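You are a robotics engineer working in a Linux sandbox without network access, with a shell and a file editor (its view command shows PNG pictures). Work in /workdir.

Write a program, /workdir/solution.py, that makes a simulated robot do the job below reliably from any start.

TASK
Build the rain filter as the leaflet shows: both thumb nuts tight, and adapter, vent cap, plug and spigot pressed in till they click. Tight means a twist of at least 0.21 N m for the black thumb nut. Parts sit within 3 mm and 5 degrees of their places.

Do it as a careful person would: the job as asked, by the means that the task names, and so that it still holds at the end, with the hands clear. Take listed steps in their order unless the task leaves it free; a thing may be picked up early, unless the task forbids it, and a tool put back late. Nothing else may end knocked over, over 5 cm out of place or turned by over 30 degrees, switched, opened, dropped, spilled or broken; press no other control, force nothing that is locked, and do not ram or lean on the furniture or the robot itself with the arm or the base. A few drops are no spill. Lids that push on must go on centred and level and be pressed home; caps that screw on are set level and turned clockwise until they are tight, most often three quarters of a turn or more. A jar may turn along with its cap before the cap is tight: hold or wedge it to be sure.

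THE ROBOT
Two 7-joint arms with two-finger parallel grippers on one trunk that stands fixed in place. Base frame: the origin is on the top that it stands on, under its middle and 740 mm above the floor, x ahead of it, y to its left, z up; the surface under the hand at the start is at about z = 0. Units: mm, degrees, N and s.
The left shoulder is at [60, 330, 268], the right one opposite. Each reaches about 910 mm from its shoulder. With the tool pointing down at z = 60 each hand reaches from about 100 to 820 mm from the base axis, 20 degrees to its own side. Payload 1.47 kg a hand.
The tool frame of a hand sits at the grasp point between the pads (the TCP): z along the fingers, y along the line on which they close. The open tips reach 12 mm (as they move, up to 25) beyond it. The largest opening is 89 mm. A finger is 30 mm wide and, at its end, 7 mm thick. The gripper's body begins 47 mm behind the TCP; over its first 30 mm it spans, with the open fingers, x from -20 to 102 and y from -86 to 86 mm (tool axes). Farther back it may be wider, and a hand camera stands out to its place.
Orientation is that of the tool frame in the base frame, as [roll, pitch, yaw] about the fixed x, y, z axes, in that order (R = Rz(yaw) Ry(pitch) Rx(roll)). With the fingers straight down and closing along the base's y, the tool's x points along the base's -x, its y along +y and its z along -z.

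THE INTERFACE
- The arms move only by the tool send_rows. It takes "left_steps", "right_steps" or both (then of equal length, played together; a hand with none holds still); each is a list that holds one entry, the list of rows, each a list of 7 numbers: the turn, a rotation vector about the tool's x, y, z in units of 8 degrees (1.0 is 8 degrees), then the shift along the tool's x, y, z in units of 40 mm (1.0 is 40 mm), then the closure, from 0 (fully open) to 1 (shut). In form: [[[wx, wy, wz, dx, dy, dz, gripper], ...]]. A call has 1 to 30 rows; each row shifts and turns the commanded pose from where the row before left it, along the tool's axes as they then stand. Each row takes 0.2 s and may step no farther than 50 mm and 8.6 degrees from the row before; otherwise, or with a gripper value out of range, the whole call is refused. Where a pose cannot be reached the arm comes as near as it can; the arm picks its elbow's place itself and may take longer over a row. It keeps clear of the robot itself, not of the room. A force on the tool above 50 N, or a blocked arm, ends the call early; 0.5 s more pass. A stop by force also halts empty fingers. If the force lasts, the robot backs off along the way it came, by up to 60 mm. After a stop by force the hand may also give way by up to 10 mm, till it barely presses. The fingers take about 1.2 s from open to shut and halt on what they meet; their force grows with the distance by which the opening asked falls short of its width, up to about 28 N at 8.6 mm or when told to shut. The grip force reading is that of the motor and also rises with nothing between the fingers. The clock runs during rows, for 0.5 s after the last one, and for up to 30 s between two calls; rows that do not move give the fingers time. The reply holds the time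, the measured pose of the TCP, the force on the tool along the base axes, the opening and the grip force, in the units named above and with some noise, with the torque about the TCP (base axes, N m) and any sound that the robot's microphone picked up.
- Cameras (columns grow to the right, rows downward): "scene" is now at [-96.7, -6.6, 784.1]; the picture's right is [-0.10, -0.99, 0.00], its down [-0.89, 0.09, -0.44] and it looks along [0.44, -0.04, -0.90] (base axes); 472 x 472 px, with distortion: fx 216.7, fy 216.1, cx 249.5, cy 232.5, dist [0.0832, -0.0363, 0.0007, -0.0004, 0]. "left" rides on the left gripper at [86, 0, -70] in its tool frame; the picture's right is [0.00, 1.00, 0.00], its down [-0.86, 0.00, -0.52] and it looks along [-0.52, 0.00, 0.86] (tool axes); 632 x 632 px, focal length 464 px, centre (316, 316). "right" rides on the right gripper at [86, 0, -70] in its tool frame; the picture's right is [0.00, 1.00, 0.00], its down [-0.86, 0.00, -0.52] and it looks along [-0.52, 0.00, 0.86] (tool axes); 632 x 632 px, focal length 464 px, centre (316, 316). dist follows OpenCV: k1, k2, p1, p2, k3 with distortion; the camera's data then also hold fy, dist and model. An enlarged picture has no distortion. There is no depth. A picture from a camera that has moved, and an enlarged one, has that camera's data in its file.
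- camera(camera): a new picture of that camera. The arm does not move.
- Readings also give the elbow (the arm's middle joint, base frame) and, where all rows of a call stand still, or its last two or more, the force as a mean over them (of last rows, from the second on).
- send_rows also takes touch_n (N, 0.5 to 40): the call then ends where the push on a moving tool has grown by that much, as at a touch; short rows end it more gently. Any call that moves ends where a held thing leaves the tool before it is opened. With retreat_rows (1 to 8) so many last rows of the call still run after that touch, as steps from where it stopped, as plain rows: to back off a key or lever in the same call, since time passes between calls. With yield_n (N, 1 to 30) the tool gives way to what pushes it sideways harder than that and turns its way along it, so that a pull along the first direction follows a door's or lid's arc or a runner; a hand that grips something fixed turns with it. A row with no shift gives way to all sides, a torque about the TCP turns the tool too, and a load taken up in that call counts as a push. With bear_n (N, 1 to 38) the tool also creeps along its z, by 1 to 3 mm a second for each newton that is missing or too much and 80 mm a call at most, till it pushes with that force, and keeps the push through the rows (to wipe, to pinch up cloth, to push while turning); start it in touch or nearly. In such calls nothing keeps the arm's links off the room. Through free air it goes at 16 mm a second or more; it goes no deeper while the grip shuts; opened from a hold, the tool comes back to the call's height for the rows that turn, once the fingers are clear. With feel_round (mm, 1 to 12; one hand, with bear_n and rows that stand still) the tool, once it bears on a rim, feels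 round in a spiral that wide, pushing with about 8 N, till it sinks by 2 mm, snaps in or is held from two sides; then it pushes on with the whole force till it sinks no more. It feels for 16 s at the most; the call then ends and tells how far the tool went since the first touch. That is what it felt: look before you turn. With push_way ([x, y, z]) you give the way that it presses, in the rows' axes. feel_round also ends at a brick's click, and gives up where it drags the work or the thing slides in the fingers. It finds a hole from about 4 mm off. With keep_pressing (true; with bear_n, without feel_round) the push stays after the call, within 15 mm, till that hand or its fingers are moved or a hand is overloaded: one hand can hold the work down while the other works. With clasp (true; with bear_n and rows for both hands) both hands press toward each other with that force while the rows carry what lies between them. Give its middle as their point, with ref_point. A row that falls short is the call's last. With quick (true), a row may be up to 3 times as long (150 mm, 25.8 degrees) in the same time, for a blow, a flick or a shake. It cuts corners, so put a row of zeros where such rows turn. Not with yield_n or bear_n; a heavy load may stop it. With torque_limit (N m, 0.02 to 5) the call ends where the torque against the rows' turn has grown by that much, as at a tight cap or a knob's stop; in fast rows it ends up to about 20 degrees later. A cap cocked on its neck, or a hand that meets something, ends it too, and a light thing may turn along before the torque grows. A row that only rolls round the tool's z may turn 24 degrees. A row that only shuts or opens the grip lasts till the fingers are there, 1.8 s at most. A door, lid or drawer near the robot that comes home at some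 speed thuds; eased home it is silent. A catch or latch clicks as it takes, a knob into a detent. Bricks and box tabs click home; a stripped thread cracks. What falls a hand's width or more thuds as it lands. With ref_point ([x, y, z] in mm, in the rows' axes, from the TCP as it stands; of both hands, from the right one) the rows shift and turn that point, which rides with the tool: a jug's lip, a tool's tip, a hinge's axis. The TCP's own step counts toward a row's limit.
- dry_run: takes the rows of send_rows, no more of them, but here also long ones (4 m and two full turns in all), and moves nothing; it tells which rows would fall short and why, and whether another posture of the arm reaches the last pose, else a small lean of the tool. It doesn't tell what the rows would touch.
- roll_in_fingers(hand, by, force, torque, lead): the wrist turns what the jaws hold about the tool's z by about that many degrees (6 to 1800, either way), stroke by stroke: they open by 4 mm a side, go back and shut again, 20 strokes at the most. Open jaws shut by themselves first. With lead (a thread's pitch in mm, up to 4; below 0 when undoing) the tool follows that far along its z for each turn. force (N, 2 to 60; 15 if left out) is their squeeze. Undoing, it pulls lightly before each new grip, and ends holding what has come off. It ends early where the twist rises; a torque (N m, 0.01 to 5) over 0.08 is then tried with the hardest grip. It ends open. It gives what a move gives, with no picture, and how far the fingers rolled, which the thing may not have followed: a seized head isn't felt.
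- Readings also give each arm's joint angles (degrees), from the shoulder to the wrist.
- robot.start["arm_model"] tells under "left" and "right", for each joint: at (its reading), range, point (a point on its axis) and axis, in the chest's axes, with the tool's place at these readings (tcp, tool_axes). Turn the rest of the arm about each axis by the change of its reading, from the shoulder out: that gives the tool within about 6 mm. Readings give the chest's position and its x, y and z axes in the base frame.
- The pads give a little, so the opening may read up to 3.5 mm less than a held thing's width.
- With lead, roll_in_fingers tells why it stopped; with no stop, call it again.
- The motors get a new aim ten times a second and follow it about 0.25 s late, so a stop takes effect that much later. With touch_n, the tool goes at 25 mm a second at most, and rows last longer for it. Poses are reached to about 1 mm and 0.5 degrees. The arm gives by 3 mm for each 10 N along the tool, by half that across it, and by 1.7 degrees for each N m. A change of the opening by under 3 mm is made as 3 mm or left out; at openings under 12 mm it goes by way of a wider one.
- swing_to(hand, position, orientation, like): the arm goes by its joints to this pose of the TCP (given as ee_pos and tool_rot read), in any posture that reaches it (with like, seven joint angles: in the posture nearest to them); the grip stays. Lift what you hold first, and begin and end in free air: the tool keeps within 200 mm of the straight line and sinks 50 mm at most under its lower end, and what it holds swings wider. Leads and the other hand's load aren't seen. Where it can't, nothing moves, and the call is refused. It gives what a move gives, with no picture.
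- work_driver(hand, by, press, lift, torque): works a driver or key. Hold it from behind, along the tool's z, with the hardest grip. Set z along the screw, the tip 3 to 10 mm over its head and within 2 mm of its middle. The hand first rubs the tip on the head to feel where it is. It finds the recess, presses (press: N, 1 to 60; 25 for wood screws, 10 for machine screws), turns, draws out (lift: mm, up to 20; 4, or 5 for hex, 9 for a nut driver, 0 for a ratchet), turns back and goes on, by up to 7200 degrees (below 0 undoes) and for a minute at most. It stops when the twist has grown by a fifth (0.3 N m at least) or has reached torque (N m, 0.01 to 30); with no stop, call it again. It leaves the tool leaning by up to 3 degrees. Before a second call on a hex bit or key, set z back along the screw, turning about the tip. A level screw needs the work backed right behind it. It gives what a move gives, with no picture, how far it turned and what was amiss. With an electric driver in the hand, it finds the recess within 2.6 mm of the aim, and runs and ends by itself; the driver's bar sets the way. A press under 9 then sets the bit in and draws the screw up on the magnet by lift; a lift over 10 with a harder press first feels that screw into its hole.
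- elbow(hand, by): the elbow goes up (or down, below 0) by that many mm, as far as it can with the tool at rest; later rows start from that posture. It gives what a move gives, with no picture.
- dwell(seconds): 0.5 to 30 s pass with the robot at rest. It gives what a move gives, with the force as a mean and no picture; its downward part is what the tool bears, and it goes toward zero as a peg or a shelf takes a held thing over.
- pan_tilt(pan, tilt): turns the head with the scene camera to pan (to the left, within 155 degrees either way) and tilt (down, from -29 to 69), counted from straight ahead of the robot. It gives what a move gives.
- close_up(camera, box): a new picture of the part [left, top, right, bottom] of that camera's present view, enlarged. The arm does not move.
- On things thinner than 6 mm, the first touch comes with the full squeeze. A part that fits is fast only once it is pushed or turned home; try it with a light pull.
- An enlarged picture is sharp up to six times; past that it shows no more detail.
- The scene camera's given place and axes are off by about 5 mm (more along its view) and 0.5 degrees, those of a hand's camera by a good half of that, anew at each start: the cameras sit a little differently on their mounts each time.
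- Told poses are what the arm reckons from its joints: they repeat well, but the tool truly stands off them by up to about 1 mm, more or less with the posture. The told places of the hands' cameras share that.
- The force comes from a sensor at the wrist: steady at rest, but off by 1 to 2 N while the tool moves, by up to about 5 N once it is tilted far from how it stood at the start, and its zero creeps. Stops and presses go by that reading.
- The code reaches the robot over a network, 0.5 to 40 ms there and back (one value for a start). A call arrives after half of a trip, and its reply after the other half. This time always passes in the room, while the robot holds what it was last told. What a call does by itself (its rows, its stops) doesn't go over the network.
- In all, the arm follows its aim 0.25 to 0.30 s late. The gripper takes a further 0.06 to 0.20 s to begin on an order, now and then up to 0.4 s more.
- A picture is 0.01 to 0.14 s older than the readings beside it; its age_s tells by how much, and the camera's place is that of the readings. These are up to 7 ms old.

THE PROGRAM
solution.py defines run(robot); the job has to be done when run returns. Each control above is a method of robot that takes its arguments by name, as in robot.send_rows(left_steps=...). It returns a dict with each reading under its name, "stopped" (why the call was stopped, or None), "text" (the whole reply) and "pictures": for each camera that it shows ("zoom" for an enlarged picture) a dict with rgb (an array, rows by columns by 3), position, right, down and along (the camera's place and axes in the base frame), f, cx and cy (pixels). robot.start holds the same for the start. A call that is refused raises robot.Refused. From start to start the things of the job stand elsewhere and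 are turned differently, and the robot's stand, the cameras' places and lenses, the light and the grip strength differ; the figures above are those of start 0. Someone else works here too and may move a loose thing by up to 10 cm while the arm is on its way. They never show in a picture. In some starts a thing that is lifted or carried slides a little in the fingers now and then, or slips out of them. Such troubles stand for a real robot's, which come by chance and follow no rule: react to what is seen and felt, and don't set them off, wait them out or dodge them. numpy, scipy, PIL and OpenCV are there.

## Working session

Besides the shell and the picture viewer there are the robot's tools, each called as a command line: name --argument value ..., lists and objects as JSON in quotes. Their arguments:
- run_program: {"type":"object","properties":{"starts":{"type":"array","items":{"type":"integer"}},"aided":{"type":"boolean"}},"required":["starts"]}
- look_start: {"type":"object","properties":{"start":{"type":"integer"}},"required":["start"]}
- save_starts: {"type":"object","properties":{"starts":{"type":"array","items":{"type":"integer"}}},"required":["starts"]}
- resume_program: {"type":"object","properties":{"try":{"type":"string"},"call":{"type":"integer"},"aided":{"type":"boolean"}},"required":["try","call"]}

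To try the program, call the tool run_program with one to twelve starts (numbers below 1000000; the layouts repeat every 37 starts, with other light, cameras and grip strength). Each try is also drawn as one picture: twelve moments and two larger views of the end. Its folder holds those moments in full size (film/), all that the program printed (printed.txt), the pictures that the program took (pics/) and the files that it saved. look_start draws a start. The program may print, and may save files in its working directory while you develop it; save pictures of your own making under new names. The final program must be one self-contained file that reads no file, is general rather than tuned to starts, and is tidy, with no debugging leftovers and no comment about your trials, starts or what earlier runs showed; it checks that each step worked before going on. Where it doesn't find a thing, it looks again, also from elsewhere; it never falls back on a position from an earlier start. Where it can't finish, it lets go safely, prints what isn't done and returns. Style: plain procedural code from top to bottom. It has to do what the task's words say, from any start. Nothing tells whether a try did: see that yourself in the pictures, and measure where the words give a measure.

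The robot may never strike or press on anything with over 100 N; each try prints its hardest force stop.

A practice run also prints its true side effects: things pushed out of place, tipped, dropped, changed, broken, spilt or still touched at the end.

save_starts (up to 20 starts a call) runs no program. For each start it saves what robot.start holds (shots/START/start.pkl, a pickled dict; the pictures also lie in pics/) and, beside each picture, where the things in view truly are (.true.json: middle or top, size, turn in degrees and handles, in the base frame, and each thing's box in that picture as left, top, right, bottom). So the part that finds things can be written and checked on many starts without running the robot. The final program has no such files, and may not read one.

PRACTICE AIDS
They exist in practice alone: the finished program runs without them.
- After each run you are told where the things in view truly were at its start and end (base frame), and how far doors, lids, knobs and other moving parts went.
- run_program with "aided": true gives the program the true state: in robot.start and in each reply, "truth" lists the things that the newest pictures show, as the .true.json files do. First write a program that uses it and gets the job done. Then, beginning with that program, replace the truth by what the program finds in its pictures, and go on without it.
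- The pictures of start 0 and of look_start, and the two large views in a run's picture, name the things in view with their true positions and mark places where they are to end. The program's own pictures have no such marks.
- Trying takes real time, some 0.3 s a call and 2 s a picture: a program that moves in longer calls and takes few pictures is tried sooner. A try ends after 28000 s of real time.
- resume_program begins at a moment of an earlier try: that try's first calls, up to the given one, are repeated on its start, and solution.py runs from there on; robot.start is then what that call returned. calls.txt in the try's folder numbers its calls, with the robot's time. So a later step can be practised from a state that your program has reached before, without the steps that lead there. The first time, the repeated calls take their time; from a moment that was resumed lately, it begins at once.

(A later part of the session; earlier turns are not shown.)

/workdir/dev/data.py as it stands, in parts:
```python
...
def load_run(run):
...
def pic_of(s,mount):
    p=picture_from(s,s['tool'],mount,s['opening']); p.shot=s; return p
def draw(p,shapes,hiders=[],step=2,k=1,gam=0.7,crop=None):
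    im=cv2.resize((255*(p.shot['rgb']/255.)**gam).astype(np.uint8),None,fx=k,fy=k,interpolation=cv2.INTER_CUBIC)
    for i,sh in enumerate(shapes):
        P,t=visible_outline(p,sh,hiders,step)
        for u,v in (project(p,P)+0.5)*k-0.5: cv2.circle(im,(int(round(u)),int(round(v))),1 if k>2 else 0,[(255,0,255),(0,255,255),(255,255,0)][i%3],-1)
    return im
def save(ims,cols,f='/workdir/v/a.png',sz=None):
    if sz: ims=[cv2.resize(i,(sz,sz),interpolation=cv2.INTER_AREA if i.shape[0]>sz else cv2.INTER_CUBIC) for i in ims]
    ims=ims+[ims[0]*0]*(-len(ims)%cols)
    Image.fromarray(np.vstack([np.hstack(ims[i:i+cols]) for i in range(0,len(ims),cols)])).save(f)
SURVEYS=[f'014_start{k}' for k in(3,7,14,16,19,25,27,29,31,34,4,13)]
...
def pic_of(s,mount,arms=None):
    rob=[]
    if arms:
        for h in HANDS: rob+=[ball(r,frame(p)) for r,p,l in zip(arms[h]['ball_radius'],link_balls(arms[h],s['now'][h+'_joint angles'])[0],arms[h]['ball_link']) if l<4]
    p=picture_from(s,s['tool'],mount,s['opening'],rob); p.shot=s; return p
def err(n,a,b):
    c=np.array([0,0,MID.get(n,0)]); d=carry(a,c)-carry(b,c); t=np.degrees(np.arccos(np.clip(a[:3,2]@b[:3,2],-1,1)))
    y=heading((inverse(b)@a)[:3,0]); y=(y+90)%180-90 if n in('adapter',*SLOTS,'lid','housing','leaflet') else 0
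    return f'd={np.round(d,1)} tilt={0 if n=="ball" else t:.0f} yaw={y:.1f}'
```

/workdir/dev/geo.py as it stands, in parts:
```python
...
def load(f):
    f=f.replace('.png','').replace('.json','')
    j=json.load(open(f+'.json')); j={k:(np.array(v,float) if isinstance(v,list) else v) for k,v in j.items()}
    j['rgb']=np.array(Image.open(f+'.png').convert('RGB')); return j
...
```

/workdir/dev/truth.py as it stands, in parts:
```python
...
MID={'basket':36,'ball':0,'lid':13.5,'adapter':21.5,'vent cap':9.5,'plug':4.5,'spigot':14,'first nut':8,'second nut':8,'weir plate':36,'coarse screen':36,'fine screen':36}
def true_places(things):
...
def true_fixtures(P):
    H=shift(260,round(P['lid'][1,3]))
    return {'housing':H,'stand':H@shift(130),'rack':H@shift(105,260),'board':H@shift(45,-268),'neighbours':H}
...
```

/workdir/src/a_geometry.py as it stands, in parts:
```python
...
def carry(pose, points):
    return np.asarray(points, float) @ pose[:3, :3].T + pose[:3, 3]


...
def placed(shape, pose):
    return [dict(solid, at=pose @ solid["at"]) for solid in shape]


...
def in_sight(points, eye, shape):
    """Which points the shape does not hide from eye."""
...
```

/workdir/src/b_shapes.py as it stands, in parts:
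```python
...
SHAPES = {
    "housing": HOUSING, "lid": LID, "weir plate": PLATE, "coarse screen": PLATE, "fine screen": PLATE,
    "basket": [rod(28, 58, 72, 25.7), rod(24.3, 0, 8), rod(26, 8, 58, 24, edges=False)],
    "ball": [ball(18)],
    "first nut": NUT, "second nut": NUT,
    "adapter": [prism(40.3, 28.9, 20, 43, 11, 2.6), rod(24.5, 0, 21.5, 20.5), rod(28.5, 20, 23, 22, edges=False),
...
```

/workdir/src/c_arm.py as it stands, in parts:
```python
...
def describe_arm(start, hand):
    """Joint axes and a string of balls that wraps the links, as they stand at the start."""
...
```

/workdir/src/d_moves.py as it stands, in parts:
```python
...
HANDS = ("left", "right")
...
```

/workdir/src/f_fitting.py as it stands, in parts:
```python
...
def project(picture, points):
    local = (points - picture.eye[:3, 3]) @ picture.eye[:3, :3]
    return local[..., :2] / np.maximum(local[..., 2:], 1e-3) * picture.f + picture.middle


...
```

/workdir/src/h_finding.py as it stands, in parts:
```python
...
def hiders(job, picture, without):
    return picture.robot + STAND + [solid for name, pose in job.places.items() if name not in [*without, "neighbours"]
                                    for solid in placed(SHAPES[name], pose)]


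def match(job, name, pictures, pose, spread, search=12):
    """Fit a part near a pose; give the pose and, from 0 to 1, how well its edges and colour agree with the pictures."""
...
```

```bash
cd /workdir; cat src/f_fitting.py src/g_looking.py src/h_finding.py
```

```text
# ---------------------------------------------------------------- fitting shapes to pictures

def picture_from(shot, tool_pose, mount, opening, robot=()):
    rgb = cv2.GaussianBlur(shot["rgb"].astype(np.float32), (0, 0), 0.7)
    return SimpleNamespace(rgb=rgb / np.median(rgb[::4, ::4]), tool=tool_pose, eye=tool_pose @ mount, opening=opening,
                           robot=placed(finger_shape(opening), tool_pose) + list(robot),
                           f=shot["f"], middle=np.array([shot["cx"], shot["cy"]]) - 0.5, size=np.array(rgb.shape[1::-1]))


def project(picture, points):
    local = (points - picture.eye[:3, 3]) @ picture.eye[:3, :3]
    return local[..., :2] / np.maximum(local[..., 2:], 1e-3) * picture.f + picture.middle


def in_picture(picture, pixels):
    return ((pixels > 3) & (pixels < picture.size - 4)).all(-1)


def sample(image, pixels):
    return cv2.remap(image, pixels.astype(np.float32), None, cv2.INTER_LINEAR, borderMode=cv2.BORDER_REPLICATE)


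def visible_outline(picture, shape, hiders, step=None):
    eye = picture.eye[:3, 3]
    points, tangents = outline(shape, eye, step or max(np.linalg.norm(shape[0]["at"][:3, 3] - eye) * 5 / picture.f, 1.2))
    keep = in_picture(picture, project(picture, points))
    keep[keep] = in_sight(points[keep], eye, shape + hiders)
    return points[keep], tangents[keep]


def edge_profiles(picture, points, tangents, pose, reach):
    """How strong an edge lies at each half pixel across the outline, and how the outline moves with the pose."""
    pixels = project(picture, points)
    along = unit(project(picture, points + 0.1 * tangents) - pixels)
    across = along[:, ::-1] * (-1, 1)
    line = pixels[:, None] + across[:, None] * np.arange(-reach - 0.5, reach + 0.6, 0.5)[:, None]
    values = sum(sample(picture.rgb, line + k * along[:, None]) for k in (-2, 0, 2)) / 3
    strength = np.linalg.norm(values[:, 2:] - values[:, :-2], axis=2)
    ways = [np.tile(axis, (len(points), 1)) for axis in pose[:3, :3].T]
    ways += [np.cross(np.radians(axis), points - pose[:3, 3]) for axis in pose[:3, :3].T]
    return strength, np.transpose([((project(picture, points + 0.01 * way) - pixels) * across).sum(1) / 0.01 for way in ways])


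def belief(strength):
    """From 0 to 1, how surely this is an edge."""
    return strength ** 2 / (strength ** 2 + 0.06 ** 2)


def rough_step(strength, slopes, gone, spread):
    """By narrowing random tries, the step of the pose that puts most of the outline on edges."""
    rng, rows, reach = np.random.default_rng(0), np.arange(len(slopes)), strength.shape[1] // 2
    mean, scatter = np.zeros(6), np.diag(spread ** 2)
    ridges = belief(strength) * (strength >= ndimage.maximum_filter1d(strength, 3))
    for blur in (5, 3.5, 2.5, 2):
        near = ndimage.gaussian_filter1d(ndimage.maximum_filter1d(ridges, int(blur) * 2 - 1), blur / 2)
        near[:, [0, -1]] = near.mean()
        tries = np.vstack([mean, rng.multivariate_normal(mean, scatter, 900)])
        hits = near[rows, np.clip(np.rint(2 * tries @ slopes.T).astype(int) + reach, 0, 2 * reach)]
        best = tries[np.argsort(0.012 * (((gone + tries) / spread) ** 2).sum(1) - hits.mean(1))[:40]]
        mean, scatter = best[0], np.cov(best.T)
    return mean


def nearest_edges(strength):
    """For each profile, the offset of the edge that counts and the belief in it."""
    reach, rows = strength.shape[1] // 2, np.arange(len(strength))
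    offsets = np.arange(1 - reach, reach) / 2
    before, here, after = strength[:, :-2], strength[:, 1:-1], strength[:, 2:]
    ridges = here * (here >= before) * (here > after)
    best = (ridges * np.exp(-(offsets / reach * 3) ** 2)).argmax(1)
    a, b, c = before[rows, best], here[rows, best], after[rows, best]
    return offsets[best] + np.clip(0.25 * (a - c) / np.minimum(a - 2 * b + c, -1e-9), -0.3, 0.3), belief(ridges[rows, best])


def fit(sights, pose, spread, search=12):
    """The pose, within about spread of this one, at which a shape's outline lies on the edges in pictures, and the
    share of the outline that does. Each sight is a picture, the shape and what else may hide it."""
    spread, gone, share = np.array(spread, float), np.zeros(6), 0.0
    for reach in ([search] if search else []) + [3, 2, 2]:
        if reach > 2:
            traced, outlines = pose, [(picture, *visible_outline(picture, placed(shape, pose), hiders)) for picture, shape, hiders in sights]
        since = pose @ inverse(traced)
        profiles = [edge_profiles(picture, carry(since, points), tangents @ since[:3, :3].T, pose, reach)
                    for picture, points, tangents in outlines if len(points)]
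        if sum(len(slopes) for strength, slopes in profiles) < 10:
            return pose, 0.0
        strength, slopes = (np.vstack(part) for part in zip(*profiles))
        if reach > 3:
            step = rough_step(strength, slopes, gone, spread)
        else:
            (offsets, sure), step = nearest_edges(strength), np.zeros(6)
            for k in range(8):
                weight = sure / (1 + ((offsets - slopes @ step) / (reach * 0.3)) ** 2) * min(0.5, 60 / len(sure))
                step = np.linalg.solve((slopes.T * weight) @ slopes + np.diag(spread ** -2.0), (slopes.T * weight) @ offsets - gone / spread ** 2)
            share = np.mean(sure * np.exp(-((offsets - slopes @ step) / 1.2) ** 2))
        pose, gone = nudged(pose, step), gone + step
    return pose, share


# ---------------------------------------------------------------- taking pictures

def camera_pose(shot):
    return frame(shot["position"], np.transpose([shot["right"], shot["down"], shot["along"]]))


def look(job):
    """A picture by the working hand's camera."""
    hand = job.working
    shot = job.robot.camera(camera=hand)["pictures"][hand]
    return picture_from(shot, tool(job, hand), job.mounts[hand], width(job, hand))


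def view(job, target, far, hands=HANDS, tilt=0.0, bearing=0.0):
    """Bring a camera to look at a point, from above or tilted toward a bearing if it can, and take a picture."""
    wanted = (turn(z=bearing) @ turn(y=tilt))[:3, 2]
    ways = [turn()] + [spin @ turn(y=lean) for lean in (15, 30, 45) for spin in spins(8)]
    aims = np.array([frame(target) @ way @ spin @ turn(x=180) @ shift(z=-far) for way in ways for spin in spins(8)])
    options = []
    for hand in hands:
        poses = aims @ inverse(job.mounts[hand] @ turn(x=10))
        obstacles = room(job) + arm_shape(job, other(hand), PARKED)
        angles, costs = reach(job, hand, poses, obstacles)
        costs += (np.degrees(np.arccos(np.clip(-aims[:, :3, 2] @ wanted, -1, 1))) / 12) ** 2 + (hand != job.working) * 2
        costs += np.abs((angles - posture(job, hand)) * JOINT_WEIGHT).max(1) / 40
        costs[clearance(obstacles, carry_each(poses, hand_points(OPEN, 10))) < 20] = np.inf
        options += [(costs[k], hand, angles[k]) for k in np.argsort(costs)[:3] if np.isfinite(costs[k])]
    for cost, hand, angles in sorted(options, key=lambda option: option[0]):
        try:
            work_with(job, hand)
            travel(job, hand, angles)
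        except Trouble as trouble:
            print("trying another view:", trouble)
            continue
        set_grip(job, hand, OPEN)
        return look(job)
    return None


# ---------------------------------------------------------------- finding things

FIXTURES = {"stand": shift(130), "rack": shift(105, 260), "board": shift(45, -268), "neighbours": shift()}
RACK_SLOTS = (-42.0, 0.0, 42.0)
FLOORS = (0.0, 8.0, FLOOR, 50.0, RIM + 5)
# Red over green, green over blue and the range of brightness against the bench, all as logarithms.
GREEN, BLACK, WHITE = (-0.5, 0.45, -3, 3), (0, -0.03, -3, -0.3), (0.02, 0, -0.1, 3)
COLOURS = {"basket": GREEN, "ball": (0.71, 0.78, -3, 3), "weir plate": BLACK, "coarse screen": (0.25, 0.95, -3, 3),
           "fine screen": (-0.35, -0.45, -3, 3), "lid": (-0.04, -0.06, -3, 0.3), "first nut": BLACK, "second nut": BLACK,
           "adapter": WHITE, "vent cap": WHITE, "plug": (0.96, 0.08, -3, 3), "spigot": GREEN}
SKINS = {name: skin(SHAPES[name], 8 if name == "lid" else 4) for name in COLOURS}


def resting(name, tipped, count, sweep=360):
    """A part on the bench at the origin, tipped in one way and turned in several."""
    points = carry(tipped, SKINS[name])
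    low, high = points.min(0), points.max(0)
    return [turn(z=sweep * k / count) @ shift(*-(low + high)[:2] / 2, -low[2]) @ tipped for k in range(count)]


UPRIGHT, UPSIDE_DOWN, LYING = turn(), turn(x=180), turn(y=90)
REST_WAYS = {"basket": [(UPRIGHT, 1), (turn(y=93), 15), (UPSIDE_DOWN, 1)], "ball": [(UPRIGHT, 1)], "lid": [(UPRIGHT, 24)],
             "adapter": [(UPRIGHT, 8, 180), (UPSIDE_DOWN, 8, 180), (turn(x=78), 15), (turn(y=52), 15)],
             "vent cap": [(UPRIGHT, 1), (LYING, 12), (UPSIDE_DOWN, 1)],
             "plug": [(LYING, 15), (UPSIDE_DOWN, 1)], "spigot": [(LYING, 15), (UPRIGHT, 1)],
             **{name: [(UPRIGHT, 1), (UPSIDE_DOWN, 1), (LYING, 12)] for name in ("first nut", "second nut")},
             **{name: [(turn(x=90), 12, 180)] for name in SLOTS}}
RESTS = {name: [resting(name, *way) for way in ways] for name, ways in REST_WAYS.items()}


def likeness(rgb, name):
    """From 0 to 1, how well these colours suit a part."""
    red, blue, darkest, brightest = COLOURS[name]
    logs = np.log(rgb + 0.08)
    tone = logs.mean(-1)
    off = np.hypot(logs[..., 0] - logs[..., 1] - red, logs[..., 1] - logs[..., 2] - blue) / (0.16 + 0.27 * np.hypot(red, blue))
    return np.exp(-off ** 2 / 2 - off ** 4 / 6) * np.clip(np.minimum(tone - darkest, brightest - tone) / 0.7 + 0.5, 0, 1)


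def hiders(job, picture, without):
    return picture.robot + STAND + [solid for name, pose in job.places.items() if name not in [*without, "neighbours"]
                                    for solid in placed(SHAPES[name], pose)]


def match(job, name, pictures, pose, spread, search=12):
    """Fit a part near a pose; give the pose and, from 0 to 1, how well its edges and colour agree with the pictures."""
    sights = [(picture, SHAPES[name], hiders(job, picture, [name])) for picture in pictures]
    middle = frame(SKINS[name].mean(0))
    pose, share = fit([(picture, placed(shape, inverse(middle)), others) for picture, shape, others in sights], pose @ middle, spread, search)
    pose, colours = pose @ inverse(middle), []
    for picture, shape, others in sights:
        points = carry(pose, SKINS[name])
        points = points[in_picture(picture, project(picture, points))]
        points = points[in_sight(points, picture.eye[:3, 3], placed(shape, pose) + others)]
        colours += list(likeness(sample(picture.rgb, project(picture, points)[None])[0], name)) if len(points) else []
    return pose, share * np.sqrt(np.mean(colours)) if len(colours) > 10 else 0.0


def blob_image(picture, name):
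    """How much each place of a picture looks like a patch of the part's colour and size."""
    size = np.prod(np.ptp(carry(RESTS[name][0][0], SKINS[name]), axis=0)[:2]) ** 0.5 * picture.f / picture.eye[2, 3] / 2
    like = likeness(picture.rgb[::2, ::2], name)
    return cv2.GaussianBlur(like, (0, 0), size * 0.27) - cv2.GaussianBlur(like, (0, 0), size * 0.55)


def likely_spots(job, name, pictures):
    """Places where a part may rest, the likeliest first, each with the pictures that show it."""
    blobs, height = [blob_image(picture, name) for picture in pictures], np.ptp(carry(RESTS[name][0][0], SKINS[name])[:, 2]) * 0.6
    spots = []
    for picture, blob in zip(pictures, blobs):
        rows, columns = np.nonzero((blob == ndimage.maximum_filter(blob, 7)) & (blob > 0.02))
        best = np.argsort(-blob[rows, columns])[:25]
        rays = np.c_[(2 * np.c_[columns, rows][best] - picture.middle) / picture.f, np.ones(len(best))] @ picture.eye[:3, :3].T
        spots += [picture.eye[:3, 3] + rays * (floor + height - picture.eye[2, 3]) / rays[:, 2:] for floor in FLOORS]
    spots, about = np.vstack(spots), room(job, without=[name])
    spots = spots[(spots[:, 0] > -60) & (distance(about, spots) > 5) & (distance(about, spots - (height + 1) * UP) < 0)]
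    shown = np.array([in_picture(picture, project(picture, spots)) & in_sight(spots, picture.eye[:3, 3], hiders(job, picture, [name]))
                      for picture in pictures])
    if not shown.any():
        return []
    values = np.array([sample(blob, project(picture, spots)[None] / 2)[0] for picture, blob in zip(pictures, blobs)]) * shown
    chosen = []
    for k in np.argsort(-values.sum(0) / (shown.sum(0) + 0.7)):
        if shown[:, k].any() and len(chosen) < 4 and all(np.linalg.norm(spots[k] - spots[j]) > 20 for j in chosen):
            chosen.append(k)
    return [(spots[k] - height * UP, [pictures[j] for j in np.argsort(-values[:, k])[:3] if shown[j, k]]) for k in chosen]


def identify(job, name, pictures, poses):
    """The best match that grows from any of these poses."""
    rough = sorted((match(job, name, pictures[:1], pose, (3, 3, 3, 6, 6, 6)) for pose in poses), key=lambda found: -found[1])
    return max((match(job, name, pictures, pose, (3, 3, 3, 6, 6, 6)) for pose, score in rough[:3]), key=lambda found: found[1])


def find_part(job, name, pictures):
    """Note where the pictures show a part resting; tell whether they do."""
    spots, best = likely_spots(job, name, pictures), (None, 0.0)
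    for rank, rests in enumerate(RESTS[name]):
        for spot, showing in spots:
            pose, score = identify(job, name, showing, [frame(spot) @ rest for rest in rests])
            best = max(best, (pose, score - 0.04 * bool(rank)), key=lambda found: found[1])
            if best[1] > SURE:
                break
        if best[1] > SURE:
            break
    if best[1] > LIKELY:
        job.places[name] = best[0]
    return best[1]


SURE, LIKELY = 0.45, 0.25


def edge_images(picture):
    """For eight directions, how much more each place has an edge that runs that way than any other."""
    small = cv2.resize(picture.rgb, None, fx=0.5, fy=0.5, interpolation=cv2.INTER_AREA)
    across, down = np.gradient(small, axis=(1, 0))
    ways = np.array([belief(np.linalg.norm(down * np.cos(a) - across * np.sin(a), axis=2) / 2) for a in np.arange(8) * np.pi / 8])
    return ndimage.gaussian_filter(ways - ways.mean(0), (0, 1.6, 1.6))


def find_fixture(job, name, pictures, xs, ys, turns):
    """Note where, of all these places and turns on the bench, the outline of a big thing lies on the pictures' edges."""
    points, tangents = visible_outline(picture_above(), SHAPES[name], [], 14)
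    places = np.stack(np.meshgrid(xs, ys, [0]), -1).reshape(-1, 1, 3).astype(np.float32)
    scores = np.zeros((len(turns), len(places)))
    for picture in pictures:
        edges = edge_images(picture)
        for row, angle in zip(scores, turns):
            own, ways = carry(turn(z=angle), points), carry(turn(z=angle), tangents)
            pixels = project(picture, places + own)
            along = project(picture, places.mean(0) + own + ways) - project(picture, places.mean(0) + own)
            way = np.rint(np.arctan2(along[:, 1], along[:, 0]) / np.pi * 8).astype(int) % 8
            cells = np.clip(pixels / 2, 0, picture.size // 2 - 1).astype(int)
            row += (edges[way, cells[..., 1], cells[..., 0]] * in_picture(picture, pixels)).sum(1)
    angle, place = np.unravel_index(scores.argmax(), scores.shape)
    sights = [(picture, SHAPES[name], hiders(job, picture, [name, "anything"])) for picture in pictures]
    pose, share = fit(sights, frame(places[place, 0]) @ turn(z=turns[angle]), (5, 5, 0.1, 0.01, 0.01, 2))
    if share > 0.3:
        job.places[name] = pose
    return share


def picture_above():
    return SimpleNamespace(eye=shift(z=900) @ turn(x=180), f=400, middle=np.array([500, 500]), size=np.array([1000, 1000]))
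```

```bash
cd /workdir; for f in lib truth logger surv data t7 old10 exp3 plan_all; do echo "#### $f"; cat dev/$f.py; done; cat dev/build.sh; ls runs shots | head -80
```

```text
#### lib
import glob, pickle, json, sys, time
exec(''.join(open(f).read() for f in sorted(glob.glob('/workdir/src/*.py'))))
exec(open('/workdir/dev/truth.py').read())
def start_of(k): return pickle.load(open(f'/workdir/shots/{k}/start.pkl','rb'))
def truth_of(k):
    out=[]
    for c in('scene','left','right'):
        for t in json.load(open(f'/workdir/shots/{k}/pics/000_{c}.true.json'))['things']:
            if not any(o['name']==t['name'] and o['centre']==t['centre'] for o in out): out.append(t)
    return out
#### truth
TRUE={'weir plate':'weir plate','coarse screen':'coarse screen','fine screen':'fine screen','leaf basket':'basket','float ball':'ball','filter lid':'lid',
 'downspout adapter':'adapter','vent cap':'vent cap','drain plug':'plug','hose spigot':'spigot','filter leaflet':'leaflet','black thumb nut':'first nut'}
MID={'basket':36,'ball':0,'lid':13.5,'adapter':21.5,'vent cap':9.5,'plug':4.5,'spigot':14,'first nut':8,'second nut':8,'weir plate':36,'coarse screen':36,'fine screen':36}
def true_places(things):
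    P={}
    for t in things:
        n=TRUE.get(t['name'])
        if not n: continue
        if n=='first nut' and n in P: n='second nut'
        c=np.array(t['centre'],float)
        if n=='leaflet': P[n]=shift(c[0],c[1])@turn(z=t['yaw']+90)@shift(-96.5); continue
        R=turn(z=t['yaw'])@turn(x=t['tilt'])@turn(z=90)
        if n=='ball': R=np.eye(4)
        P[n]=frame(c)@R@shift(z=-MID[n])
        if t['tilt']==0 and n not in('ball',): P[n][2,3]=t['foot_top_z'][0]
    return P
def true_fixtures(P):
    H=shift(260,round(P['lid'][1,3]))
    return {'housing':H,'stand':H@shift(130),'rack':H@shift(105,260),'board':H@shift(45,-268),'neighbours':H}
def goals(H):
    L=H@shift(z=RIM)
    G={'basket':(H@shift(0,BASKET_Y,FLOOR),-85*UP),'ball':(H@shift(0,BALL_Y,50.5),-75*UP)}
    for n,y in SLOTS.items(): G[n]=(H@shift(0,y,FLOOR),-85*UP)
    G['lid']=(L,-35*UP)
    G['first nut']=(L@shift(0,STUD_Y,3),-35*UP); G['second nut']=(L@shift(0,-STUD_Y,3),-35*UP)
    G['adapter']=(L@shift(0,BASKET_Y,3),-35*UP); G['vent cap']=(L@shift(0,BALL_Y,3),-35*UP)
    for n,p in PORTS.items(): G[n]=(H@p,np.array([25.,0,0]))
    return G
#### logger

import pickle as _pickle
class Logged:
    def __init__(s,robot):
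        s._r=robot; s.start=robot.start; s.Refused=robot.Refused; s.n=0; s.f=open('log.pkl','wb'); s.truth=robot.start.get('truth',[])
        s.put('start',{},robot.start)
    def put(s,name,a,r):
        _pickle.dump((s.n,name,a,{k:v for k,v in r.items() if k!='pictures'}),s.f); s.f.flush()
    def __getattr__(s,name):
        def f(**a):
            s.n+=1
            try: r=getattr(s._r,name)(**a)
            except s._r.Refused as e: s.put(name,a,{'refused':str(e)}); raise
            s.put(name,a,r); s.truth=r.get('truth',s.truth); return r
        return f
#### surv

def picture_from(*a): return a
def run(robot):
    robot=Logged(robot); st=robot.start
    job=SimpleNamespace(robot=robot,now=st,arms={h:describe_arm(st,h) for h in HANDS},places={'anything':np.eye(4)},held={},working='right',closure={'left':0.,'right':0.})
    job.mounts={h:inverse(tool(job,h))@camera_pose(st['pictures'][h]) for h in HANDS}
    T={}
    def note():
        for t in robot.truth: T[t['name'],tuple(t['centre'])]=t
    note()
    for h,ys in(('right',(-450,-150)),('left',(450,150))):
        for y in ys:
            print(h,y,view(job,(330,y,0),560,[h]) is not None); note()
        for o in(50,15): set_grip(job,h,o); look(job)
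    P=true_places(T.values()); P.update(true_fixtures(P)); job.places=P
    for y,xs in((210,(230,40,-160)),(-50,(-160,40,230)),(-320,(230,40,-160))):
        for x in xs: print(x,y,view(job,carry(P['housing'],(x,y,0)),400) is not None,job.working,round(job.now['time_s']))
#### data
exec(open('/workdir/dev/lib.py').read())
from PIL import Image
import os
def read_log(run):
    out=[]
    with open(f'/workdir/runs/{run}/log.pkl','rb') as f:
        while True:
            try: out.append(pickle.load(f))
            except EOFError: return out
def shot_of(f):
    j=json.load(open(f[:-4]+'.json')); j['rgb']=np.array(Image.open(f).convert('RGB')); return j
def pose_of(r,h): return frame(r[h+'_ee_pos'],Rotation.from_euler('xyz',r[h+'_tool_rot'],degrees=True).as_matrix())
NOM=frame((86,0,-70),turn(y=-31)[:3,:3]@turn(z=90)[:3,:3])
def load_run(run):
    log=read_log(run); fs=sorted(f for f in glob.glob(f'/workdir/runs/{run}/pics/*.png') if not os.path.basename(f).startswith('000'))
    st=log[0][3]; told={h:inverse(pose_of(st,h))@camera_pose(json.load(open(f'/workdir/runs/{run}/pics/000_{h}.json'))) for h in HANDS}
    shots=[];now=st;T={}
    for n,name,a,r in log:
        for t in r.get('truth',[]): T.setdefault((t['name'],tuple(np.round(np.array(t['centre'])/8))if 'nut' in t['name'] else 0),t)
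        if name=='camera':
            f=fs[len(shots)]; h=a['camera']; s=shot_of(f); s.update(file=f,hand=h,opening=now[h+'_grip_width'],tool=pose_of(now,h),ctool=camera_pose(s)@inverse(NOM),truth=r.get('truth'),n=n,now=now); shots.append(s)
        elif 'time_s' in r and 'left_ee_pos' in r: now=r
    return SimpleNamespace(start=st,told=told,shots=shots,things=list(T.values()),log=log,run=run)
def pic_of(s,mount):
    p=picture_from(s,s['tool'],mount,s['opening']); p.shot=s; return p
def draw(p,shapes,hiders=[],step=2,k=1,gam=0.7,crop=None):
    im=cv2.resize((255*(p.shot['rgb']/255.)**gam).astype(np.uint8),None,fx=k,fy=k,interpolation=cv2.INTER_CUBIC)
    for i,sh in enumerate(shapes):
        P,t=visible_outline(p,sh,hiders,step)
        for u,v in (project(p,P)+0.5)*k-0.5: cv2.circle(im,(int(round(u)),int(round(v))),1 if k>2 else 0,[(255,0,255),(0,255,255),(255,255,0)][i%3],-1)
    return im
def save(ims,cols,f='/workdir/v/a.png',sz=None):
    if sz: ims=[cv2.resize(i,(sz,sz),interpolation=cv2.INTER_AREA if i.shape[0]>sz else cv2.INTER_CUBIC) for i in ims]
    ims=ims+[ims[0]*0]*(-len(ims)%cols)
    Image.fromarray(np.vstack([np.hstack(ims[i:i+cols]) for i in range(0,len(ims),cols)])).save(f)
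SURVEYS=[f'014_start{k}' for k in(3,7,14,16,19,25,27,29,31,34,4,13)]
def fingers_of(p): return placed(finger_shape(p.opening),p.tool)
def pic_of(s,mount,arms=None):
    rob=[]
    if arms:
        for h in HANDS: rob+=[ball(r,frame(p)) for r,p,l in zip(arms[h]['ball_radius'],link_balls(arms[h],s['now'][h+'_joint angles'])[0],arms[h]['ball_link']) if l<4]
    p=picture_from(s,s['tool'],mount,s['opening'],rob); p.shot=s; return p
def err(n,a,b):
    c=np.array([0,0,MID.get(n,0)]); d=carry(a,c)-carry(b,c); t=np.degrees(np.arccos(np.clip(a[:3,2]@b[:3,2],-1,1)))
    y=heading((inverse(b)@a)[:3,0]); y=(y+90)%180-90 if n in('adapter',*SLOTS,'lid','housing','leaflet') else 0
    return f'd={np.round(d,1)} tilt={0 if n=="ball" else t:.0f} yaw={y:.1f}'
#### t7
exec(open('/workdir/dev/data.py').read())
np.set_printoptions(precision=2,suppress=True,linewidth=150)
M=pickle.load(open('/workdir/dev/mounts.pkl','rb'))
for run in SURVEYS[int(sys.argv[1])::int(sys.argv[2])]:
    d=load_run(run); P=true_places(d.things); P.update(true_fixtures(P)); arms={h:describe_arm(d.start,h) for h in HANDS}
    ps=[pic_of(s,M[run,s['hand']],arms) for s in d.shots if s['opening']>80]; job=SimpleNamespace(places={})
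    t=time.time(); sh=find_fixture(job,'housing',ps[:4],np.arange(190,400,7),np.arange(-600,600,7),np.arange(-20,21,4)); H=job.places['housing']
    print(run,'housing',round(sh,2),err('housing',H,P['housing']),round(time.time()-t,1))
    job.places.update({n:H@p for n,p in FIXTURES.items()}); job.places.update({n:P[n] for n in('lid',*SLOTS)})
    t=time.time(); sh=find_fixture(job,'leaflet',ps[:4]+[p for p in ps[4:] if p.eye[0,3]>400],np.arange(420,620,7),H[1,3]+np.arange(-200,200,7),np.arange(-15,16,3)); print('  leaflet',round(sh,2),err('leaflet',job.places['leaflet'],P['leaflet']),round(time.time()-t,1))
    for n in('ball','basket','plug','spigot','adapter','vent cap','first nut','second nut'):
        t=time.time(); sc=find_part(job,n,ps[4:])
        T=P[n] if 'nut' not in n or n not in job.places else min((P['first nut'],P['second nut']),key=lambda q:np.linalg.norm(q[:3,3]-job.places[n][:3,3]))
        print(f'  {n:10s} {sc:.2f}',err(n,job.places[n],T) if n in job.places else 'NONE',round(time.time()-t,1),flush=True)
#### old10
exec(open('/workdir/dev/ba.py').read())
R='/workdir/runs/010_start5/pics/'
MO={}
for h,fs in(('left',[('000_left',88.8),('065_left',36.1),('345_left',26)]),('right',[('000_right',88.8),('276_right',58),('308_right',15)])):
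    ps=[picture_from(shot_of(R+f+'.png'),np.eye(4),NOM,o) for f,o in fs]
    pose,share=fit([(p,pad_shape(p.opening),finger_shape(p.opening)[1::4]) for p in ps],np.eye(4),(3,3,4,.3,.3,.3),search=36); MO[h]=inverse(pose)@NOM
def old(f,o):
    s=shot_of(R+f+'.png'); s.update(tool=camera_pose(s)@inverse(NOM),opening=o); return pic_of(s,MO[f[4:]])
P=true_places(truth_of(5)); P.update(true_fixtures(P))
CASES={'basket':('016_right',78,'027_right',56),'ball':('054_left',58,'065_left',36),'first nut':('180_left',51,'190_left',29),'adapter':('267_right',80,'276_right',58),'vent cap':('299_right',46,None,0),'plug':('336_left',48,'345_left',26),'spigot':('369_left',39,'378_left',26),'coarse screen':('105_left',28,'113_left',6)}
def crop(p,sh,k=3,half=110,hid=[],gam=.65):
    im=draw(p,[sh],hid,step=1.5,k=k,gam=gam); c=project(p,np.mean([s['at'][:3,3] for s in sh],0)); c=np.clip(c,half,632-half).astype(int)*k
    return im[c[1]-half*k:c[1]+half*k,c[0]-half*k:c[0]+half*k]
if __name__=='__main__' and len(sys.argv)==1:
  ims=[]
  for n,(a,oa,b,ob) in CASES.items():
    p=old(a,oa); pose=P[n]
    if 'nut' in n: pose=min((P['first nut'],P['second nut']),key=lambda q:np.linalg.norm(q[:3,3]-p.tool[:3,3]))
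    pose,share=fit([(p,SHAPES[n],fingers_of(p))],pose,(2,2,2,1,1,1),search=10); print(n,share,(pose-P[n])[:3,3])
    big=n in('basket','adapter','coarse screen'); ims.append(crop(p,placed(SHAPES[n],pose),3,130 if big else 70,fingers_of(p)))
    if b:
        q=old(b,ob); pose=shift(z=85 if n in SLOTS else 45)@pose
        pose,share=fit([(q,SHAPES[n],fingers_of(q))],pose,(2,2,2,1,1,1),search=14); print('  held',share,(inverse(q.tool)@pose)[:3,3]); ims.append(crop(q,placed(SHAPES[n],pose),3,170 if big else 95,fingers_of(q)))
  save(ims,4,sz=490)
#### exp3

def brief(r,h):
    keep=[l for l in r['text'].split('\n') if not any(l.startswith(k) for k in('left_','right_','chest','head','left joints','right joints','time_s','truth'))]
    return f"t={r['time_s']} p={r[h+'_ee_pos']} rot={r[h+'_tool_rot']} F={r[h+'_force']} M={r[h+'_ft_torque']} w={r[h+'_grip_width']} g={r[h+'_grasp_force']} q={np.round(r[h+'_joint angles']).astype(int).tolist()} stop={r['stopped']} {' | '.join(keep)[:400]}"
def say(job,h,m): print('  ',m,brief(job.now,h))
def snap(job,c):
    r=job.robot.camera(camera=c)
    return r

def relocate(job,name,r):
    c=[true_places([t])[TRUE[t['name']]] for t in r.get('truth',[]) if TRUE.get(t['name'])==name.replace('second','first')]
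    if c: job.places[name]=min(c,key=lambda p:np.linalg.norm(p[:3,3]-job.places[name][:3,3]))
def pick(job,name,goal,way):
  for attempt in range(3):
    plan=plan_move(job,name,job.places[name],goal,way,grips=[g for g in GRIPS[name] if g.lean==0] if 'nut' in name else None)
    h=plan.hand; take=plan.take
    print(name,h,plan.grip.lean,plan.take.opening,plan.put.opening,plan.take.angles.round(),plan.put.angles.round())
    park(job,other(h)); job.working=h
    set_grip(job,h,take.opening)
    hover=take.pose@shift(z=-60)
    travel(job,h,follow(job,h,take.angles,[take.pose@shift(z=-30),hover])[-1])
    glide(job,h,take.pose@shift(z=-25)); settle(job,h,take.pose@shift(z=-25))
    glide(job,h,take.pose,touch_n=6)
    set_grip(job,h,plan.grip.span-9); say(job,h,'shut')
    if abs(width(job,h)-plan.grip.span)<3: break
    set_grip(job,h,take.opening); glide(job,h,shift(z=150)@tool(job,h)); relocate(job,name,snap(job,'scene')); relocate(job,name,snap(job,h))
  job.held[h]=(name,inverse(tool(job,h))@job.places.pop(name))
  glide(job,h,shift(z=85 if name in SLOTS else 45)@tool(job,h))
  snap(job,h)
  return plan
def bring(job,name,plan,way):
    h=plan.hand; put=plan.put
    travel(job,h,follow(job,h,put.angles,[frame(-way*k)@put.pose for k in(.5,1)])[-1])
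    settle(job,h,frame(-way)@put.pose); say(job,h,'above')
    snap(job,h)
def leave(job,name,plan,goal):
    h=plan.hand
    set_grip(job,h,plan.put.opening); say(job,h,'open')
    job.held.pop(h,None); job.places[name]=goal
    glide(job,h,tool(job,h)@shift(z=-60)); say(job,h,'back')
    r=snap(job,h)
    print('   truth',[(t['centre'],t['yaw'],t['tilt'],t['foot_top_z']) for t in r.get('truth',[]) if TRUE.get(t['name'])==name.replace('second','first')],'goal',goal[:3,3])
def raw(job,h,rows,**o):
    return call(job,'send_rows',**{h+'_steps':[[[*(np.array(r[:6],float)/(8,8,8,40,40,40)).tolist(),float(r[6])] for r in rows]]},**o)

def nutyaw(job,goal):
    c=[t for t in job.now.get('truth',[]) if t['name']=='black thumb nut' and np.linalg.norm(np.array(t['centre'][:2])-goal[:2,3])<10]
    return c[0]['yaw'] if c else None
def probe(job):
    h='left'; park(job,'right')
    for base,label in(((60,-330),'other'),((0,0),'mast')):
      for z in(30,90,200):
        out=[]
        for yaw in(180,135,90,0):
            T0=shift(330,base[1],z+60 if z<200 else z)@turn(z=yaw)@turn(x=180)
            T0[2,3]=max(T0[2,3],200)
            if z==30 or 1:
                a,c=reach(job,h,T0[None],room(job))
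                if not np.isfinite(c[0]): out.append(None); continue
                travel(job,h,a[0])
            T1=T0.copy(); T1[2,3]=z; T2=T1.copy(); T2[0,3]=base[0]+40
            rows=rows_to(tool(job,h),T1,200)+rows_to(T1,T2,11)
            r=job.robot.dry_run(left_steps=[[[*(np.array(x)/(8,8,8,40,40,40)).tolist(),0.5] for x in rows]])
            print(label,z,yaw,len(rows),'step',round((330-T2[0,3])/len(rows_to(T1,T2,11)),1),r['text'][:500].replace('\n',' '))
def run(robot):
    st=robot.start
    P=true_places(st['truth']); P.update(true_fixtures(P))
    job=SimpleNamespace(robot=robot,now=st,arms={h:describe_arm(st,h) for h in HANDS},places=P,held={},working='right',closure={'left':0.,'right':0.})
    if P['housing'][1,3]==-10: return probe(job)
    G=goals(P['housing'])
    for name in('lid','first nut'):
        goal,way=G[name]
        plan=pick(job,name,goal,way); h=plan.hand; bring(job,name,plan,way); T=plan.put.pose; d=unit(way)
        glide(job,h,frame(d*2)@T,touch_n=5); say(job,h,'in %s'%T[:3,3].round(1))
        if 'nut' in name:
            send(job,h,[[0]*6]*3,bear_n=8,feel_round=3); say(job,h,'felt')
            snap(job,h); send(job,h,[[0,0,0,0,0,-3]]); say(job,h,'eased'); print('yaw0',nutyaw(job,goal))
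            sign=np.sign(job.arms[h]['axis'][6]@job.arms[h]['tool'][:3,2])
            shut,loose=1-20/OPEN,1-38/OPEN; gone=0
            while gone<2040:
                a=min(115-sign*posture(job,h)[6],2041-gone); n=int(np.ceil(a/23.9)); b=sign*posture(job,h)[6]+a+115; m=int(np.ceil(b/23.9))
                raw(job,h,[[0]*6+[shut]]+[[0,0,a/n,0,0,a/n/360*1.25,shut]]*n+[[0]*6+[shut]]+[[0]*6+[loose]]+[[0,0,-b/m,0,0,0,loose]]*m,torque_limit=0.15); gone+=a; print('stroke',round(gone),nutyaw(job,goal),tool(job,h)[2,3])
                if job.now['stopped']: break
            job.closure[h]=1.0; send(job,h,[[0]*6]); say(job,h,'grip')
            send(job,h,[[0,0,7.5,0,0,0.026]]*30,torque_limit=0.08); say(job,h,'slow'); print('yaw',nutyaw(job,goal))
            def log(m):
                r=job.now; print(m,round(r[h+'_tool_rot'][2],1),'nut',nutyaw(job,goal),'M',r[h+'_ft_torque'],'Fz',r[h+'_force'][2],'w',r[h+'_grip_width'],r[h+'_grasp_force'],'z',r[h+'_ee_pos'][2],r.get('heard',''),r['stopped'] or '')
            for k in range(30):
                send(job,h,[[0,0,1 if k<20 else 6,0,0,0]]); log('tight')
            for k in range(5):
                call(job,'dwell',seconds=0.5); log('dwell')
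            set_grip(job,h,38); log('opened')
            send(job,h,[[0,0,-20,0,0,0]]*5); set_grip(job,h,0); log('regrip')
            for k in range(4):
                send(job,h,[[0,0,3,0,0,0]]*8); log('again')
            set_grip(job,h,38); send(job,h,[[0,0,-20,0,0,0]]*5)
            call(job,'roll_in_fingers',hand=h,by=90,torque=0.5,force=30,lead=1.25); log('rif'); print(job.now['text'][-200:])
            set_grip(job,h,38); send(job,h,[[0,0,0,0,0,-22]]); 
            b=sign*posture(job,h)[6]+110; send(job,h,[[0,0,-b/12,0,0,0]]*12); set_grip(job,h,15)
            send(job,h,[[0,0,0,0,0,14]],touch_n=4); log('on top')
            for f in(15,25,38,38):
                for k in range(4):
                    send(job,h,[[0]*6]*2+[[0,0,2,0,0,0]]*5,bear_n=f); log('tips %d'%f)
            send(job,h,[[0,0,0,0,0,-20]]*2); log('off'); snap(job,h)
            return
        leave(job,name,plan,goal)
#### plan_all
exec(open('/workdir/dev/lib.py').read())
for k in map(int,sys.argv[1:]) if len(sys.argv)>1 else range(37):
    st=start_of(k); P=true_places(truth_of(k)); P.update(true_fixtures(P))
    job=SimpleNamespace(now=st,arms={h:describe_arm(st,h) for h in HANDS},places=P,held={},working='right')
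    out=[];t=time.time()
    for n,(g,w) in goals(P['housing']).items():
        if n not in P: out.append(n[:6]+':?'); continue
        p=plan_move(job,n,P[n],g,w)
        if p: job.working=p.hand; out.append(f'{n[:5]}:{p.hand[0]}{p.grip.lean}/{p.cost:.0f}')
        else: out.append(f'{n[:5]}:NONE{P[n][:3,3].round().astype(int).tolist()}')
        P[n]=g
    print(k,int(P['housing'][1,3]),f'{time.time()-t:.0f}s',' '.join(out),flush=True)
#!/bin/bash
# build.sh [extra files]: solution.py from src and the extras
cd /workdir; cat src/*.py "$@" > solution.py; python3 -m py_compile solution.py && wc -l solution.py
runs:
003_start0
004_start0
005_start0
006_start0
007_start0
008_start5
009_start5
010_start5
011_start22
011_start23
011_start30
011_start9
012_start12
012_start23
012_start30
012_start9
013_start16
014_start13
014_start14
014_start16
014_start19
014_start25
014_start27
014_start29
014_start3
014_start31
014_start34
014_start4
014_start7

shots:
0
1
10
11
12
13
14
15
16
17
18
19
2
20
21
22
23
24
25
26
27
28
29
3
30
31
32
33
34
35
36
4
5
6
7
8
9
```

View /workdir/start0/pics/000_scene.png

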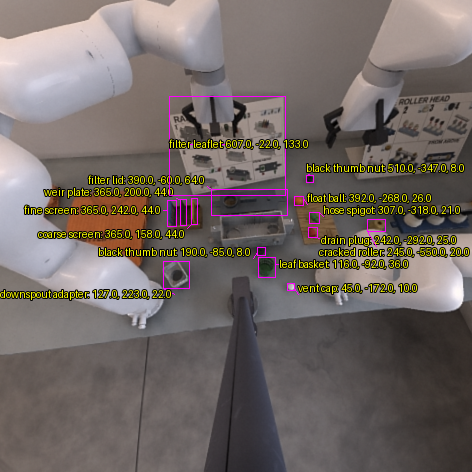

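```bash
cd /workdir; cat > dev/t8.py <<'E'
exec(open('/workdir/dev/data.py').read())
np.set_printoptions(precision=2,suppress=True,linewidth=150)
M=pickle.load(open('/workdir/dev/mounts.pkl','rb'))
n=sys.argv[1]; half=int(sys.argv[2]); ims=[]
for run in SURVEYS[:int(sys.argv[3])]:
    d=load_run(run); P=true_places(d.things); P.update(true_fixtures(P)); arms={h:describe_arm(d.start,h) for h in HANDS}
    ps=[pic_of(s,M[run,s['hand']],arms) for s in d.shots if s['opening']>80][4:]; job=SimpleNamespace(places=P)
    c=carry(P[n],(0,0,MID[n]))
    ok=[p for p in ps if ((project(p,c)>half)&(project(p,c)<632-half)).all() and in_sight(c[None],p.eye[:3,3],hiders(job,p,[n]))[0]]
    ok=sorted(ok,key=lambda p:np.linalg.norm(p.eye[:3,3]-c))[:2]
    for p in ok:
        pose,sc=match(job,n,[p],P[n],(2,2,1,1,1,2),search=6); print(run,round(sc,2),err(n,pose,P[n]))
        for sh in([],[placed(SHAPES[n],P[n])]):
            k=3; im=draw(p,sh,hiders(job,p,[n]),step=3,k=k); u=project(p,c).astype(int)*k
            ims.append(im[u[1]-half*k:u[1]+half*k,u[0]-half*k:u[0]+half*k])
save(ims,6,sz=300)
E
export OMP_NUM_THREADS=1; python3 dev/t8.py adapter 70 9
```

```text
014_start3 0.77 d=[1.7 1.  0. ] tilt=1 yaw=-0.2
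014_start7 0.6 d=[-0.2 -0.9 -0. ] tilt=0 yaw=-0.0
014_start7 0.71 d=[-0.9  0.2  0.1] tilt=0 yaw=-0.0
014_start14 0.7 d=[ 0.1 -1.  -0. ] tilt=0 yaw=-0.0
014_start14 0.71 d=[-0.1 -0.4  0.5] tilt=0 yaw=-0.1
014_start16 0.73 d=[-0.8  1.4  0.5] tilt=0 yaw=-0.4
014_start16 0.75 d=[-1.7  0.8  0.1] tilt=0 yaw=-0.4
014_start19 0.74 d=[-0.9 -1.   0.2] tilt=0 yaw=0.3
014_start19 0.71 d=[-0.3 -0.7  0.3] tilt=0 yaw=0.4
014_start25 0.74 d=[-1.9  0.8  0.1] tilt=0 yaw=0.4
014_start25 0.68 d=[-0.4 -0.   0.4] tilt=0 yaw=0.3
014_start27 0.67 d=[ 0.2 -0.9  0.3] tilt=0 yaw=-0.2
014_start27 0.68 d=[ 0.3 -0.7  0.3] tilt=0 yaw=-0.2
014_start29 0.74 d=[-0. -1.  0.] tilt=0 yaw=-0.4
014_start29 0.74 d=[-1.8 -1.1 -0.4] tilt=0 yaw=-0.2
014_start31 0.74 d=[0.2 0.  0.3] tilt=0 yaw=0.1
014_start31 0.77 d=[-0.7  0.2  0.2] tilt=0 yaw=0.2
```

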